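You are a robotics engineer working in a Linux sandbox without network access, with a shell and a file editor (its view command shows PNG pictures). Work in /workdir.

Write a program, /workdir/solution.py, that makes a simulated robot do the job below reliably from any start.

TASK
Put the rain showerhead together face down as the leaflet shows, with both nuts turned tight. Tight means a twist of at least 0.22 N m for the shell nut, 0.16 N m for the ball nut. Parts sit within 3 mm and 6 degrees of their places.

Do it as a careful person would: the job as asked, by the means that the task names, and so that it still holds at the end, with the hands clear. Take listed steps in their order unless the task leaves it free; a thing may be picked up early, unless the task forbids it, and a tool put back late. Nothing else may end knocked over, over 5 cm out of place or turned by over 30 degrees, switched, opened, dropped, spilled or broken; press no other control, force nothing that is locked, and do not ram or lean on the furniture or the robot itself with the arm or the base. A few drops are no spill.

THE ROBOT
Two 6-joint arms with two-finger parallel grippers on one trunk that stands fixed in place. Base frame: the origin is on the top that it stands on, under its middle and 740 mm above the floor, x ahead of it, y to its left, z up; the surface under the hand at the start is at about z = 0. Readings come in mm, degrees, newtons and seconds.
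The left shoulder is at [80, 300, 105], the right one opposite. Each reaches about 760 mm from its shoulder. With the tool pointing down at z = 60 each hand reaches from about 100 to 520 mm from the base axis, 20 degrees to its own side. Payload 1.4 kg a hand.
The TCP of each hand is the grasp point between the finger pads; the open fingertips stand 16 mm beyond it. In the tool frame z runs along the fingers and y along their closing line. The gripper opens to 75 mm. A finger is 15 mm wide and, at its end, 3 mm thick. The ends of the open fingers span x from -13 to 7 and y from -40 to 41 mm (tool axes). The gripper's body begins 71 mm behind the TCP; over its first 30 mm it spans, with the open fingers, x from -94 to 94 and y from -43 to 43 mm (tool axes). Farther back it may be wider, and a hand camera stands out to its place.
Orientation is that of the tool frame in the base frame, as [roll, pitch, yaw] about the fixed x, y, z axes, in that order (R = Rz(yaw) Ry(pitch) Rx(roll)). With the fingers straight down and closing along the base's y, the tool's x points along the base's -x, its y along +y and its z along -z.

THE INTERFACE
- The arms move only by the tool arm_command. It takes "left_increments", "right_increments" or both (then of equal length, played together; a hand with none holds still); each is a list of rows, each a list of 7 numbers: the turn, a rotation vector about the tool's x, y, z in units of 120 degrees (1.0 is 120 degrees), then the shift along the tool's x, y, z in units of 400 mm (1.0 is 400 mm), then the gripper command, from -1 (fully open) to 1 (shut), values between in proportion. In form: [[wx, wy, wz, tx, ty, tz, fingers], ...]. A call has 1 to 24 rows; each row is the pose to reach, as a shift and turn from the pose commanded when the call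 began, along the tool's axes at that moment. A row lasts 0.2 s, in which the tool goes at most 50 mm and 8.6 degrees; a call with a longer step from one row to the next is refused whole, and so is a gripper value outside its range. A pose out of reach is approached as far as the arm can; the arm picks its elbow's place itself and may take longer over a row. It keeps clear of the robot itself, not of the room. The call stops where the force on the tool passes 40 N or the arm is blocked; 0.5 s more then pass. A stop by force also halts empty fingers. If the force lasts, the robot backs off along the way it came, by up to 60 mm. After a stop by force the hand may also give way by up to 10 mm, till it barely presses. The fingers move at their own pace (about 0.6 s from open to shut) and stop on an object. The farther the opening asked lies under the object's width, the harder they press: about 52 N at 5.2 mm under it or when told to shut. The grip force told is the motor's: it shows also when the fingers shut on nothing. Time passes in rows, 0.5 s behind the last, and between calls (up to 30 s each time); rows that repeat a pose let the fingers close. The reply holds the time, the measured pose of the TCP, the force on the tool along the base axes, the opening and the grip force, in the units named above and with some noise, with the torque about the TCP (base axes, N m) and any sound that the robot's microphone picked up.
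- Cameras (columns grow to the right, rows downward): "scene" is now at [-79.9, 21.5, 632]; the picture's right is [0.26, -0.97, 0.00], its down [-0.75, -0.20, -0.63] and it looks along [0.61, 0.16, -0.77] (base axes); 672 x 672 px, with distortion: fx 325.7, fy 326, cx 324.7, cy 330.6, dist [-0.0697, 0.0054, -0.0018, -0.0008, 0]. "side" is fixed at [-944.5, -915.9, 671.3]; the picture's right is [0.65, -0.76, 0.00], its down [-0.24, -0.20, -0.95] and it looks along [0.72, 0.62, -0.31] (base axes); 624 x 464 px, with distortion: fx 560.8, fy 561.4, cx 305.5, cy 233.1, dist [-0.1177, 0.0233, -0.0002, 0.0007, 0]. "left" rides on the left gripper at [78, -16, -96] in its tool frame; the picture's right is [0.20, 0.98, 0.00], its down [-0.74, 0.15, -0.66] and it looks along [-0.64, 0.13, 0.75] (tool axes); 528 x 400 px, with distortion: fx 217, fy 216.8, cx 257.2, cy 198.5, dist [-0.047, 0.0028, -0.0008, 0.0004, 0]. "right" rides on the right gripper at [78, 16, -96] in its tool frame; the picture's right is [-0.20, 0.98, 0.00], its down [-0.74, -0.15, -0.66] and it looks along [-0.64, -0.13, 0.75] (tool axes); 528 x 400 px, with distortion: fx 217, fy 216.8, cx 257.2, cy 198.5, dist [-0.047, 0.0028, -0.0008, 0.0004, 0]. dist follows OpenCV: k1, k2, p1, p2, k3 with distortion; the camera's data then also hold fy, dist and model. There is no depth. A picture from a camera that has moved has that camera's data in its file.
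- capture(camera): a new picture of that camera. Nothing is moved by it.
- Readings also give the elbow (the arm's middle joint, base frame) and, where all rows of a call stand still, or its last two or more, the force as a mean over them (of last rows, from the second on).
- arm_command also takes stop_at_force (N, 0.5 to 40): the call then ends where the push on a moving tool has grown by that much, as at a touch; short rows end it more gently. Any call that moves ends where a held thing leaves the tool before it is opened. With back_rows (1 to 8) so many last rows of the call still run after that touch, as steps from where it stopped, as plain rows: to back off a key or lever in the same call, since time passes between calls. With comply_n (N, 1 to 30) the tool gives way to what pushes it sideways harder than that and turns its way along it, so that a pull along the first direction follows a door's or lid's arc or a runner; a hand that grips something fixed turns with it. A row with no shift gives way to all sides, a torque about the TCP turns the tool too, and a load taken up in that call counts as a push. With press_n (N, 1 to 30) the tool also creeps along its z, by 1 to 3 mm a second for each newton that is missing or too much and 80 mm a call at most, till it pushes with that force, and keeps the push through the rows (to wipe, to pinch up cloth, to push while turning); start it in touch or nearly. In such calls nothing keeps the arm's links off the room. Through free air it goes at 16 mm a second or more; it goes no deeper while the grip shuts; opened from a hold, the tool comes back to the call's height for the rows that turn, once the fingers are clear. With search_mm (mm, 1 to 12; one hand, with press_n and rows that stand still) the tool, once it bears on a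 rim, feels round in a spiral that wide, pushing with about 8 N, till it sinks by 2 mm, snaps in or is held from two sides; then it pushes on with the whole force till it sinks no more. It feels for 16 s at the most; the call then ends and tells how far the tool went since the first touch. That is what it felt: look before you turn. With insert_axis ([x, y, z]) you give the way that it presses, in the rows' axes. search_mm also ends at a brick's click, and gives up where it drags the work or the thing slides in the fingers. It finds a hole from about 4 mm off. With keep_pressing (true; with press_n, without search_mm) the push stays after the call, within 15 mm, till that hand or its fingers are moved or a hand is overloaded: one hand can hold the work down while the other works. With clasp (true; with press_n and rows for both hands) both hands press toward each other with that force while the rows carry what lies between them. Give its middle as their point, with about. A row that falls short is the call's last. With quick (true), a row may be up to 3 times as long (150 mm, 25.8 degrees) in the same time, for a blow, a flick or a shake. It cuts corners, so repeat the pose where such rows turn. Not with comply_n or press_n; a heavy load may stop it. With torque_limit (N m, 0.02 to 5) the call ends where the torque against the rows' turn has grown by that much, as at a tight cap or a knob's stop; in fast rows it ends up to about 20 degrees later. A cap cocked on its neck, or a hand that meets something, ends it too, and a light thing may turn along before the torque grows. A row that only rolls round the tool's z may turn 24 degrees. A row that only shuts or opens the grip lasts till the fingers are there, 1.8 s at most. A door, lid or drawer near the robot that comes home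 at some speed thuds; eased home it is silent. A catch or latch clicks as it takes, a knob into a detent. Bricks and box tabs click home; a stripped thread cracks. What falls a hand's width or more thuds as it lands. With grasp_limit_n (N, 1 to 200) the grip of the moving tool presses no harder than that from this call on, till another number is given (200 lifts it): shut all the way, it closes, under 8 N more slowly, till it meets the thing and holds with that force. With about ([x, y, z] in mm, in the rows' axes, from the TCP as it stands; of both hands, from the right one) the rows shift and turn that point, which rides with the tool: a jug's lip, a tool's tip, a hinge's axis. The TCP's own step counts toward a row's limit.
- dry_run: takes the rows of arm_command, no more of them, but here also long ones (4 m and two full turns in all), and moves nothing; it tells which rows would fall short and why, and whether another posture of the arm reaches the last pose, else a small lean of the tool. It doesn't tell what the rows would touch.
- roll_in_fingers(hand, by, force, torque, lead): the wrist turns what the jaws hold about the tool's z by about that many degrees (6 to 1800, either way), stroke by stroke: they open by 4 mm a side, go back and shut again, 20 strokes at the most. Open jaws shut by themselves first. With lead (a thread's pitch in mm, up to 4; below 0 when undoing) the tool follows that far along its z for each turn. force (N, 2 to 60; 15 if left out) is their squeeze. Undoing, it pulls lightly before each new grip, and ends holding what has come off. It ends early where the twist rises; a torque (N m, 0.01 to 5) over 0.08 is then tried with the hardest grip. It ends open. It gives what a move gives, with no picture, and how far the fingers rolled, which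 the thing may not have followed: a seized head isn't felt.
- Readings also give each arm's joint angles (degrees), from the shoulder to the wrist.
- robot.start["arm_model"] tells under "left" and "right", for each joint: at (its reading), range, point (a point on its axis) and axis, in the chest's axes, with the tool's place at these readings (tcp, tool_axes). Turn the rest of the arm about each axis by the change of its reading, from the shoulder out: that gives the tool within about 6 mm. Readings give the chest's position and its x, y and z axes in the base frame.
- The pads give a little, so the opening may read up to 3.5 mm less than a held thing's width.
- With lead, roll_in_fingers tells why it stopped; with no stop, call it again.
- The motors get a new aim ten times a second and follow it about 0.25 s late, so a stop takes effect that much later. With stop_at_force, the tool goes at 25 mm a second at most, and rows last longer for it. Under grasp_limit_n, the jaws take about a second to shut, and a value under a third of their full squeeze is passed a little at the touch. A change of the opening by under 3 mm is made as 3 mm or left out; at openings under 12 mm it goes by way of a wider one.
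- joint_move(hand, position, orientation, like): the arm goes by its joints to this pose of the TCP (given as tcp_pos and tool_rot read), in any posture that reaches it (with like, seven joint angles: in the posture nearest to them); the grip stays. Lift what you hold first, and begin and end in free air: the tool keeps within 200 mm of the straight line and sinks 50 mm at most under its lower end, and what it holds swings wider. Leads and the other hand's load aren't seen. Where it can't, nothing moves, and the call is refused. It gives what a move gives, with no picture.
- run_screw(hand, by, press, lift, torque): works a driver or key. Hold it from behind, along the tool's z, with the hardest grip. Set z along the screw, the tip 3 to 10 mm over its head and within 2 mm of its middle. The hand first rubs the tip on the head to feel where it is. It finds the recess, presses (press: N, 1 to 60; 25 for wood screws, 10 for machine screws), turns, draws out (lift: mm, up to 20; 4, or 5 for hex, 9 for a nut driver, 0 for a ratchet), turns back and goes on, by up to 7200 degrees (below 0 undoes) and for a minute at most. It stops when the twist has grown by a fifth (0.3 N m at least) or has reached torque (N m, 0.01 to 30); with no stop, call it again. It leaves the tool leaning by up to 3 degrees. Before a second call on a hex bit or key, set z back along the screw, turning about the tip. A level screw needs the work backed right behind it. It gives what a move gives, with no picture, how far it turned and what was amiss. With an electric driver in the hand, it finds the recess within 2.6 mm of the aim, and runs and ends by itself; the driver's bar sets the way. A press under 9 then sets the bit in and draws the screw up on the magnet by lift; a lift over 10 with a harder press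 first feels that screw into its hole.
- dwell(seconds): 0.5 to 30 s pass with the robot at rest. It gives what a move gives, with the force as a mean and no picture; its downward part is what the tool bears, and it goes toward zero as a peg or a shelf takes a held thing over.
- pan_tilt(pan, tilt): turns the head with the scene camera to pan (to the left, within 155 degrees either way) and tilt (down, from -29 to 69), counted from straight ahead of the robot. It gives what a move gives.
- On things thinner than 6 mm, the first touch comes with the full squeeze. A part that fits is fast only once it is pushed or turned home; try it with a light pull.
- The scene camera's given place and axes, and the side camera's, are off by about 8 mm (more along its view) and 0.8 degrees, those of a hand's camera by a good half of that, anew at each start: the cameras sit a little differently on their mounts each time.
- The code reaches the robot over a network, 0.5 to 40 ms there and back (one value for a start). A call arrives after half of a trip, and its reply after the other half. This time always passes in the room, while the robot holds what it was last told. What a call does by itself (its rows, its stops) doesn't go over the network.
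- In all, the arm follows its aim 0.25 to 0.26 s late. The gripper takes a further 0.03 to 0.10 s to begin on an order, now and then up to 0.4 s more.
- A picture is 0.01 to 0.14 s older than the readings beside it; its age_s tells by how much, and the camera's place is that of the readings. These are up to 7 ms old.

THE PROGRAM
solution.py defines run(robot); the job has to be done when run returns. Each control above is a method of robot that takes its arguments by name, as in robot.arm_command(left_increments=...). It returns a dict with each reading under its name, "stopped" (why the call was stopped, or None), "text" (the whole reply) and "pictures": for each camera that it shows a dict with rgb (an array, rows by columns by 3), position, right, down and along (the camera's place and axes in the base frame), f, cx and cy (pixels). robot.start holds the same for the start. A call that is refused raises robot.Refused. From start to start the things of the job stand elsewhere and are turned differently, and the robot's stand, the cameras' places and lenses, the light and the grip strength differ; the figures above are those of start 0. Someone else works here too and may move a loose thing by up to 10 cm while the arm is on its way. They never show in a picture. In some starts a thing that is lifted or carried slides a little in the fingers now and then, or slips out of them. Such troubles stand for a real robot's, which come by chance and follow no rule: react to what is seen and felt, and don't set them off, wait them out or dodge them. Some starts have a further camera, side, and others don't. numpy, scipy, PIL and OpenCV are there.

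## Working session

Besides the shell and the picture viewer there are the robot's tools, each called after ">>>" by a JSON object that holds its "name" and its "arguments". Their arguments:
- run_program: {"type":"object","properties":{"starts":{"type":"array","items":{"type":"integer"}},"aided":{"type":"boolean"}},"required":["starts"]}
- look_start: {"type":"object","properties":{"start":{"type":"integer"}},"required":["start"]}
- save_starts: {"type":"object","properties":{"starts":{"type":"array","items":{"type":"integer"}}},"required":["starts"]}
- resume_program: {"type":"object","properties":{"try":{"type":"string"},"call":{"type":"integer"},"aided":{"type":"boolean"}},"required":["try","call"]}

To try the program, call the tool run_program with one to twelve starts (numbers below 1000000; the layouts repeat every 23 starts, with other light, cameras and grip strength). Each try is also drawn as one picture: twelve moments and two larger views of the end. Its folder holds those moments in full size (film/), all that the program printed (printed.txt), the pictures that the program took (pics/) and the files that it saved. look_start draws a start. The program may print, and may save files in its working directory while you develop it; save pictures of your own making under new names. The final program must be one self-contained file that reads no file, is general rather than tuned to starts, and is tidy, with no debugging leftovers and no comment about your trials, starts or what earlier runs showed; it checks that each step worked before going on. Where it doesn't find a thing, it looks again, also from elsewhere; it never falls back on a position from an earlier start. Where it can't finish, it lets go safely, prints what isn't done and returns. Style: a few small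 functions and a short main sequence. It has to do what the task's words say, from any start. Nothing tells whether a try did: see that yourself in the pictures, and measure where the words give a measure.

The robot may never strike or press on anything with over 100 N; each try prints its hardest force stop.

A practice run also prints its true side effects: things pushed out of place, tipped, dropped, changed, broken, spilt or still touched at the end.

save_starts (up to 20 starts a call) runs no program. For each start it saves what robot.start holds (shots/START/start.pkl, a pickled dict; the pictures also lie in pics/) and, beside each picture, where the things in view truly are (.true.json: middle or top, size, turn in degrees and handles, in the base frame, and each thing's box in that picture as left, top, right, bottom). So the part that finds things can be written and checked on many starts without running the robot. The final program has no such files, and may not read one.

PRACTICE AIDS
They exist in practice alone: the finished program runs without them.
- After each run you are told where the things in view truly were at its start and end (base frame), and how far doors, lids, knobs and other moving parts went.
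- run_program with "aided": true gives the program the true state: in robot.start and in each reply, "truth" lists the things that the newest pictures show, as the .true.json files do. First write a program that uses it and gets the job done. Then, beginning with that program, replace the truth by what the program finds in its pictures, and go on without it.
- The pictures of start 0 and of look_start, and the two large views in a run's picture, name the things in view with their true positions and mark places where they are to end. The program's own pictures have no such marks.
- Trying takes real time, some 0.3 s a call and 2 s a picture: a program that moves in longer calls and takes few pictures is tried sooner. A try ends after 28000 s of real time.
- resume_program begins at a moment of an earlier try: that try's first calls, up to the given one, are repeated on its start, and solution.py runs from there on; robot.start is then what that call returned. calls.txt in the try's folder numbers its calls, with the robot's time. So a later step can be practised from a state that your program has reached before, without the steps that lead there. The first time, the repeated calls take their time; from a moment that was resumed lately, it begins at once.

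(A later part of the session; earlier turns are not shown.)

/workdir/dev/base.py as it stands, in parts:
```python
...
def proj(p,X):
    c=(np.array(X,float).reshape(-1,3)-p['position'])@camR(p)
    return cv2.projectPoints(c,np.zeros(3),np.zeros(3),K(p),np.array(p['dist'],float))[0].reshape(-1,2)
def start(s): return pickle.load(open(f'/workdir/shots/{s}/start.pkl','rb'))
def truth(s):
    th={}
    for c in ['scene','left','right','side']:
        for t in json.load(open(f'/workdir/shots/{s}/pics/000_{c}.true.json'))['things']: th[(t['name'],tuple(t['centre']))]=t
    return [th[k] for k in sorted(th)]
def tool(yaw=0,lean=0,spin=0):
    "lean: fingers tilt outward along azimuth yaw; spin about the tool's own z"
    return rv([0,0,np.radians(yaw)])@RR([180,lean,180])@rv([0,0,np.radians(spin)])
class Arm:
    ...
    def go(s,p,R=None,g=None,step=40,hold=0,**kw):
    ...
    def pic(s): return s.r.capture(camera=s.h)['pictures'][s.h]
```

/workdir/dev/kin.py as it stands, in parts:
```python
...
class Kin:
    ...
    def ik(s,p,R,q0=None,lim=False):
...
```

View /workdir/m1.png

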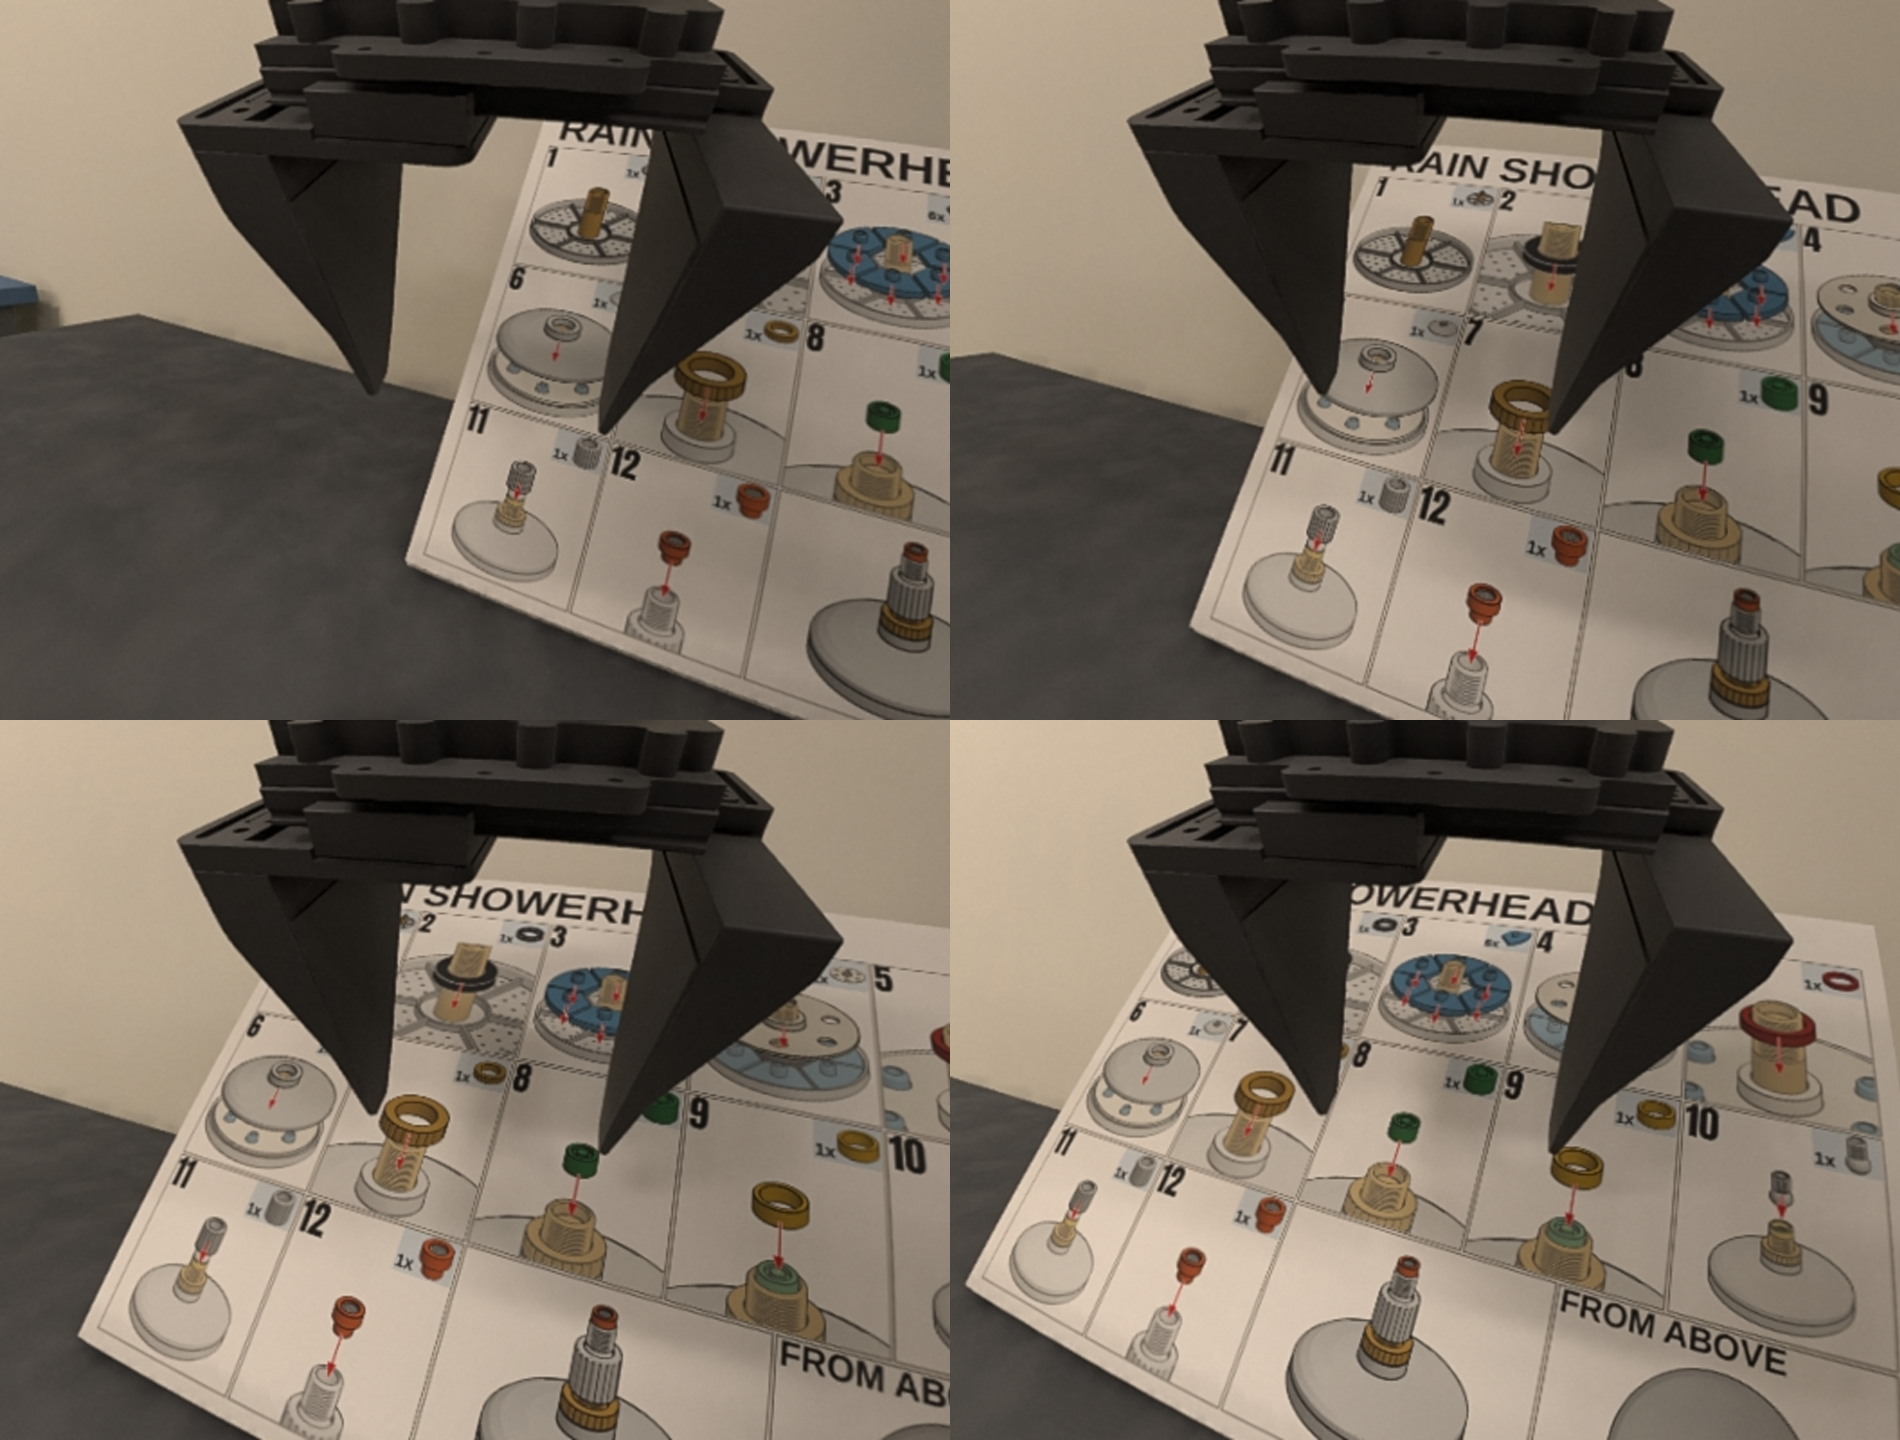

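View /workdir/runs/004_start0/film.png

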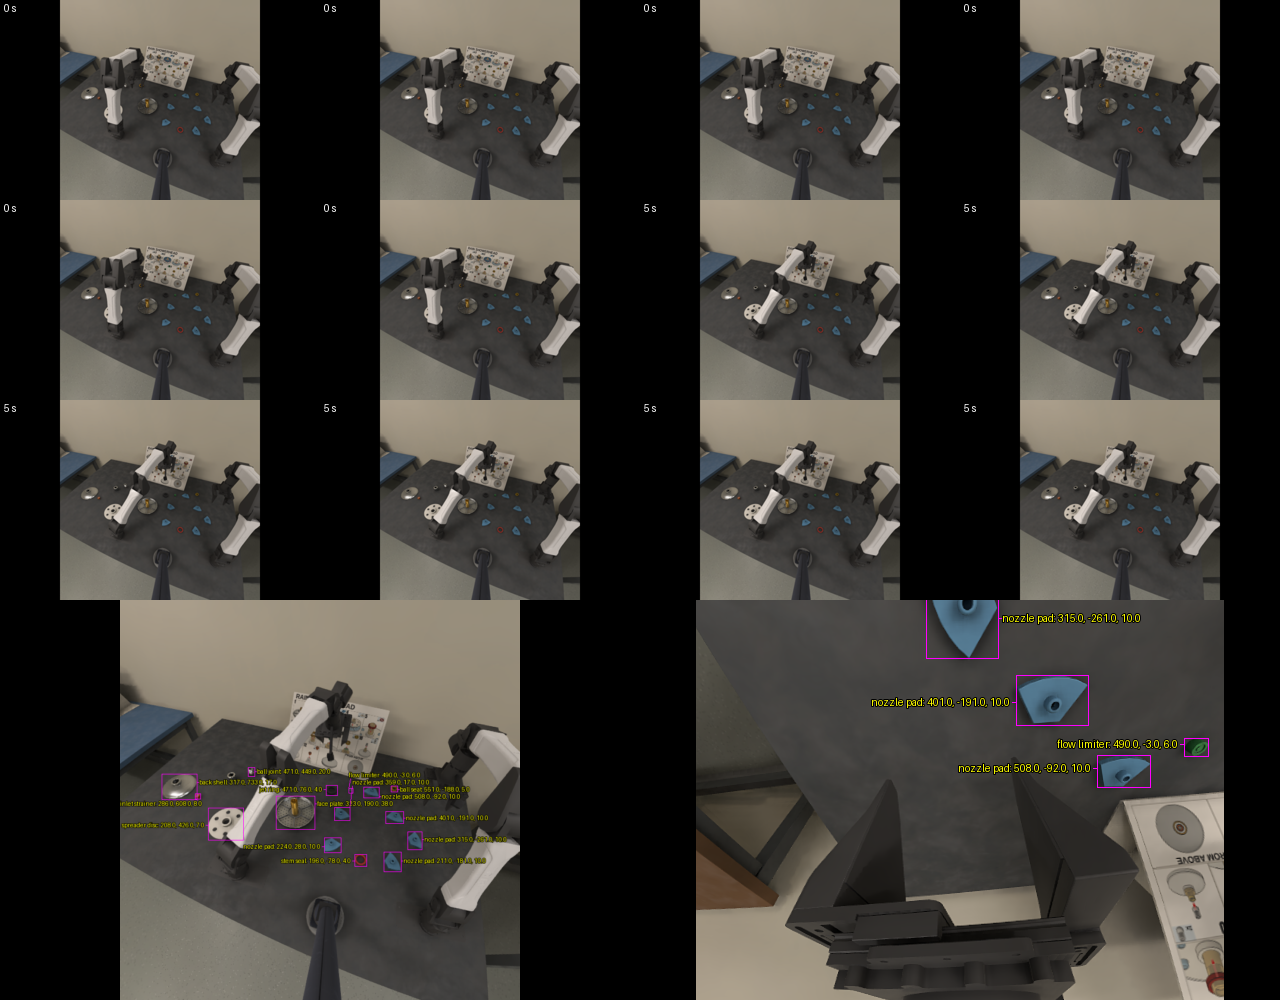

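```bash
cd /workdir; python3 -c "
import cv2,glob,numpy as np
fs=sorted(glob.glob('runs/004_start0/pics/0*_left.png'))[1:]
a=cv2.imread(fs[4])[::-1,::-1]; b=cv2.imread(fs[2])[::-1,::-1]
cv2.imwrite('m1.png',np.hstack([cv2.resize(a[130:400,270:528],None,fx=4,fy=4,interpolation=cv2.INTER_LANCZOS4),cv2.resize(b[130:400,260:500],None,fx=4,fy=4,interpolation=cv2.INTER_LANCZOS4)]))
print(cv2.imread('runs/004_start0/film/11_5s.png').shape)"; ls runs/004_start0/film
```

```text
(400, 640, 3)
00_0s.png
01_0s.png
02_0s.png
03_0s.png
04_0s.png
05_0s.png
06_5s.png
07_5s.png
08_5s.png
09_5s.png
10_5s.png
11_5s.png
```

View /workdir/m1.png

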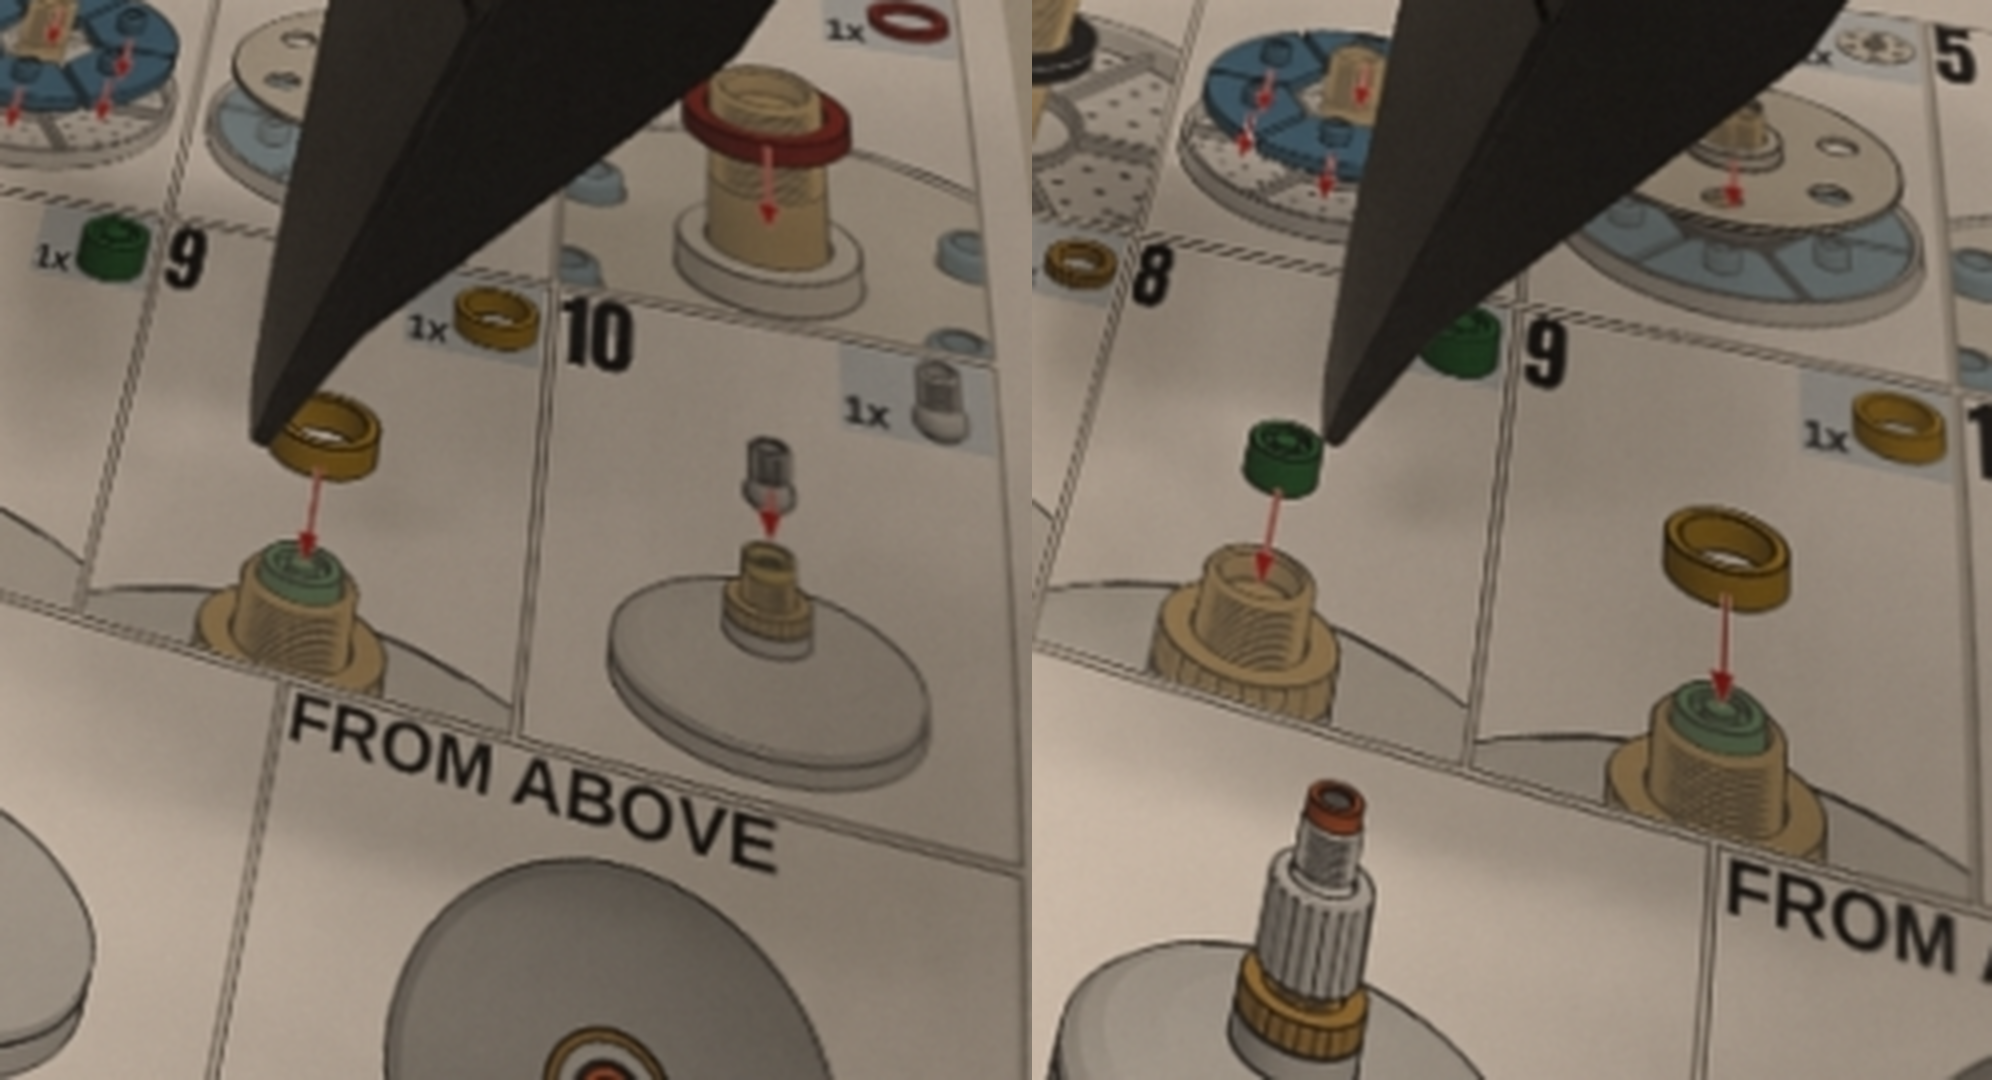

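```bash
cd /workdir; cat >> dev/base.py <<'E'
def feas(a,p,R,m=3):
    az=np.degrees(np.arctan2(p[1]-a.k.pt[0][1],p[0]-60))
    q0=np.array([az*(-1 if a.h=='left' else 1),20,90,60,90,0.])
    q,e=a.k.ik(np.array(p,float),R,q0)
    lo=a.k.rng[:,0]+m; lo[2]=15
    return e<0.1 and np.all(q>=lo) and np.all(q<=a.k.rng[:,1]-m)
def azim(a,p): return np.degrees(np.arctan2(p[1]-a.k.pt[0][1],p[0]-60))
def minlean(a,p,spin=0,l0=0):
    for l in range(l0,75,3):
        if feas(a,p,tool(azim(a,p),l,spin)): return l
    return None
LOG=[]
def snap(a,tag=''):
    p=a.pic(); LOG.append(dict(tag=tag,hand=a.h,pic=p,read={k:v for k,v in a.last.items() if k not in('pictures','text')},cmd=(a.cp,a.cR)))
    return p
def savelog(robot): pickle.dump(dict(log=LOG,start={k:v for k,v in robot.start.items()}),open('log.pkl','wb'))
def travel(a,p,R,zs=120):
    c=a.cp.copy()
    if c[2]<zs-1:
        up=np.r_[c[:2],zs]; l=minlean(a,up); a.go(up,tool(azim(a,up),l,0))
    up=np.r_[p[:2],max(zs,p[2])]; l=minlean(a,up); a.go(up,tool(azim(a,up),l,0))
    a.go(p,R)
E
cat > solution.py <<'E'
import sys; sys.path.insert(0,'/workdir/dev')
from base import *
def run(robot):
    L=Arm(robot,'left'); Rr=Arm(robot,'right')
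    T=truth(0)+[dict(name='ball nut',centre=[432,530,17],size=[35,35,35])]
    T.sort(key=lambda t:-t['centre'][1])
    for a in (L,Rr):
        for t in T:
            c=np.array(t['centre'],float)
            if (c[1]>20)!=(a is L): continue
            az=np.radians(azim(a,c)); u=np.array([np.cos(az),np.sin(az),0])
            for off,dl in ((0,0),(45,0),(15,30)):
                p=c+u*off; p[2]=t['size'][2]+32
                if p[0]>520: p[0]=520
                l=minlean(a,p,0,dl)
                if l is None or l>36: print('skip',t['name'],l); continue
                R=tool(azim(a,p),l,0)
                if off==0: travel(a,p,R)
                else: a.go(p,R)
                snap(a,t['name'])
                print(t['name'],l,p.round(),(a.p-p).round(1),Rot.from_matrix(R.T@a.R).as_rotvec(degrees=True).round(1),a.F,a.last['stopped'])
        p=np.array([330,400 if a is L else -300,130]); travel(a,p,tool(azim(a,p),5,0))
    savelog(robot)
E
```

```text
(no output)
```

>>> {"name": "run_program", "arguments": {"starts": [0]}}

```text
start 0: the program ran to its end; ended at 109 s after 141 calls; force stops 0; side effects: none; picture: runs/005_start0/film.png
truly, at the start (base frame, mm): face plate middle [323.0, 190.0, 38.0], turned -17.0 degrees; nozzle pad middle [359.0, 17.0, 10.0], turned -28.0 degrees; nozzle pad middle [315.0, -261.0, 10.0], turned -72.0 degrees; nozzle pad middle [401.0, -191.0, 10.0], turned 173.0 degrees; nozzle pad middle [211.0, -181.0, 10.0], turned -58.0 degrees; nozzle pad middle [508.0, -92.0, 10.0], turned 169.0 degrees; nozzle pad middle [224.0, 28.0, 10.0], turned -143.0 degrees; jet ring middle [471.0, 76.0, 4.0], turned -144.0 degrees; spreader disc middle [208.0, 426.0, 7.0], turned -156.0 degrees; stem seal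 middle [196.0, -78.0, 4.0], turned 14.0 degrees; back shell middle [317.0, 733.0, 17.0], turned 1.0 degrees; flow limiter middle [490.0, -3.0, 6.0], turned -94.0 degrees; ball seat middle [551.0, -188.0, 5.0], turned 93.0 degrees; ball joint middle [471.0, 449.0, 20.0], turned 122.0 degrees; inlet strainer middle [286.0, 608.0, 8.0], turned -172.0 degrees; shell nut middle [524.0, 317.0, 5.0], turned -86.0 degrees
truly, at the end (base frame, mm): face plate middle [323.0, 190.0, 38.0], turned -17.0 degrees; nozzle pad middle [359.0, 17.0, 10.0], turned -28.0 degrees; nozzle pad middle [315.0, -261.0, 10.0], turned -72.0 degrees; nozzle pad middle [401.0, -191.0, 10.0], turned 173.0 degrees; nozzle pad middle [211.0, -181.0, 10.0], turned -58.0 degrees; nozzle pad middle [508.0, -92.0, 10.0], turned 169.0 degrees; nozzle pad middle [224.0, 28.0, 10.0], turned -143.0 degrees; jet ring middle [471.0, 76.0, 4.0], turned -144.0 degrees; spreader disc middle [208.0, 426.0, 7.0], turned -156.0 degrees; stem seal middle [196.0, -78.0, 4.0], turned 14.0 degrees; back shell middle [317.0, 731.0, 17.0], turned 2.0 degrees; flow limiter middle [490.0, -3.0, 6.0], turned -94.0 degrees; ball seat middle [551.0, -188.0, 5.0], turned 93.0 degrees; ball joint middle [471.0, 449.0, 20.0], turned 122.0 degrees; shell nut middle [524.0, 317.0, 5.0], turned -86.0 degrees; ball nut middle [418.0, 517.0, 16.0], turned 157.0 degrees
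11.  54.  41.] [-3.9  7.2  6.2] [ 0.9  1.2 -0.1] [-9.7  6.6 -2.5] None
jet ring 30 [484.  69.  41.] [-12.1   9.3  -4.1] [ 0.5  5.5 -0.3] [ 3.3 -2.3  2.1] None
nozzle pad 0 [224.  28.  52.] [-3.8  6.6 11.1] [1.1 1.2 0.6] [ 0.8 -0.7  1.2] None
nozzle pad 0 [247. -11.  52.] [1.6 0.2 6.2] [ 1.1 -1.9  0.5] [-2.1  6.2 -1.4] None
nozzle pad 30 [232.  15.  52.] [0.3 3.5 0.8] [ 0.1  1.6 -0.2] [ 2.  -5.6  1.5] None
nozzle pad 0 [359.  17.  52.] [-4.6  2.3  0.4] [-0.5  0.3  0.3] [-8.1 -8.9 -4.7] None
nozzle pad 9 [390.  50.  52.] [-8.9 -2.5  7.3] [-0.6  0.9  0.3] [-9.3 -8.9 -2.6] None
nozzle pad 30 [369.  28.  52.] [-12.2  -6.7  -8.5] [-0.4  5.2  0.5] [4.2 3.5 0.4] None
flow limiter 18 [490.  -3.  44.] [-3.  -0.4  8.5] [-0.3 -0.1  0.3] [1.2 0.6 3.2] None
flow limiter 24 [520.  23.  44.] [-2.5 -2.8  6.7] [-0.2 -0.2  0.6] [-7.1 -5.4 -1.8] None
flow limiter 30 [502.   6.  44.] [-12.7  -7.3 -13. ] [-0.2  5.7  0.2] [3.5 3.  0.2] None
stem seal 0 [196. -78.  40.] [-3.1 -5.2 10.1] [-0.1  1.7 -0.3] [ 0.5 -0.9  1.3] None
stem seal 0 [219. -40.  40.] [0.4 0.7 0.6] [-0.1 -1.2 -0.4] [-3.1 -4.4 -0.8] None
stem seal 30 [204. -65.  40.] [-2.3 -3.4 -0.5] [0.  2.4 0. ] [3.8 3.7 0.9] None
nozzle pad 12 [508. -92.  52.] [-1.5 -2.4  8.1] [ 0.3 -0.4 -0.8] [2.9 0.9 2.6] None
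nozzle pad 15 [520. -73.  52.] [-1.7 -8.7  6.8] [ 0.5  0.1 -0. ] [-10.7  -6.9  -2.9] None
nozzle pad 30 [520. -86.  52.] [-16.7  -5.6 -11. ] [ 0.2  6.  -0.8] [6.1 3.8 0.1] None
nozzle pad 0 [ 211. -181.   52.] [-4.9 -5.9  6.7] [ 0.2  1.8 -0.2] [ 0.4 -0.9  1.1] None
nozzle pad 0 [ 246. -153.   52.] [-3.2 -4.8 -0.5] [ 0.2  0.4 -0.2] [-2.4 -3.5 -0.8] None
nozzle pad 30 [ 223. -172.   52.] [ 1.5 -1.1  2.6] [0.4 3.7 0.1] [2.7 1.6 2.4] None
ball seat 6 [ 520. -188.   42.] [-2.5  2.7 -5. ] [ 0.7  2.7 -1. ] [-5.4 -1.1 -2.9] None
ball seat 6 [ 520. -178.   42.] [ 6.  -2.5  0.4] [ 0.7  0.4 -0. ] [-9.2 -2.6 -1.2] None
ball seat 30 [ 520. -185.   42.] [-12.   -1.6 -20.9] [ 0.7  7.2 -0.5] [ 7.3  1.8 -0.3] None
nozzle pad 0 [ 401. -191.   52.] [-4.3 -1.1 -2.4] [ 0.7  4.8 -0.4] [5.5 1.8 0.7] None
nozzle pad 0 [ 444. -177.   52.] [ 5.3  2.2 -3.3] [ 0.7  0.1 -0.4] [-8.7 -3.3 -1.6] None
nozzle pad 30 [ 415. -186.   52.] [ -9.6  -2.8 -12.1] [ 0.7  7.2 -0.2] [5.  0.5 1.3] None
nozzle pad 0 [ 315. -261.   52.] [-4.7  2.   9.1] [ 1.   3.5 -0.3] [-0.6  1.5  1.5] None
nozzle pad 0 [ 359. -254.   52.] [ 1.2  3.5 -0.2] [ 1.   0.9 -0.3] [-6.2 -0.2 -1.5] None
nozzle pad 30 [ 330. -259.   52.] [-3.4  2.5 -1.6] [ 0.6  4.4 -0.2] [4.6 0.1 2.3] None
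```

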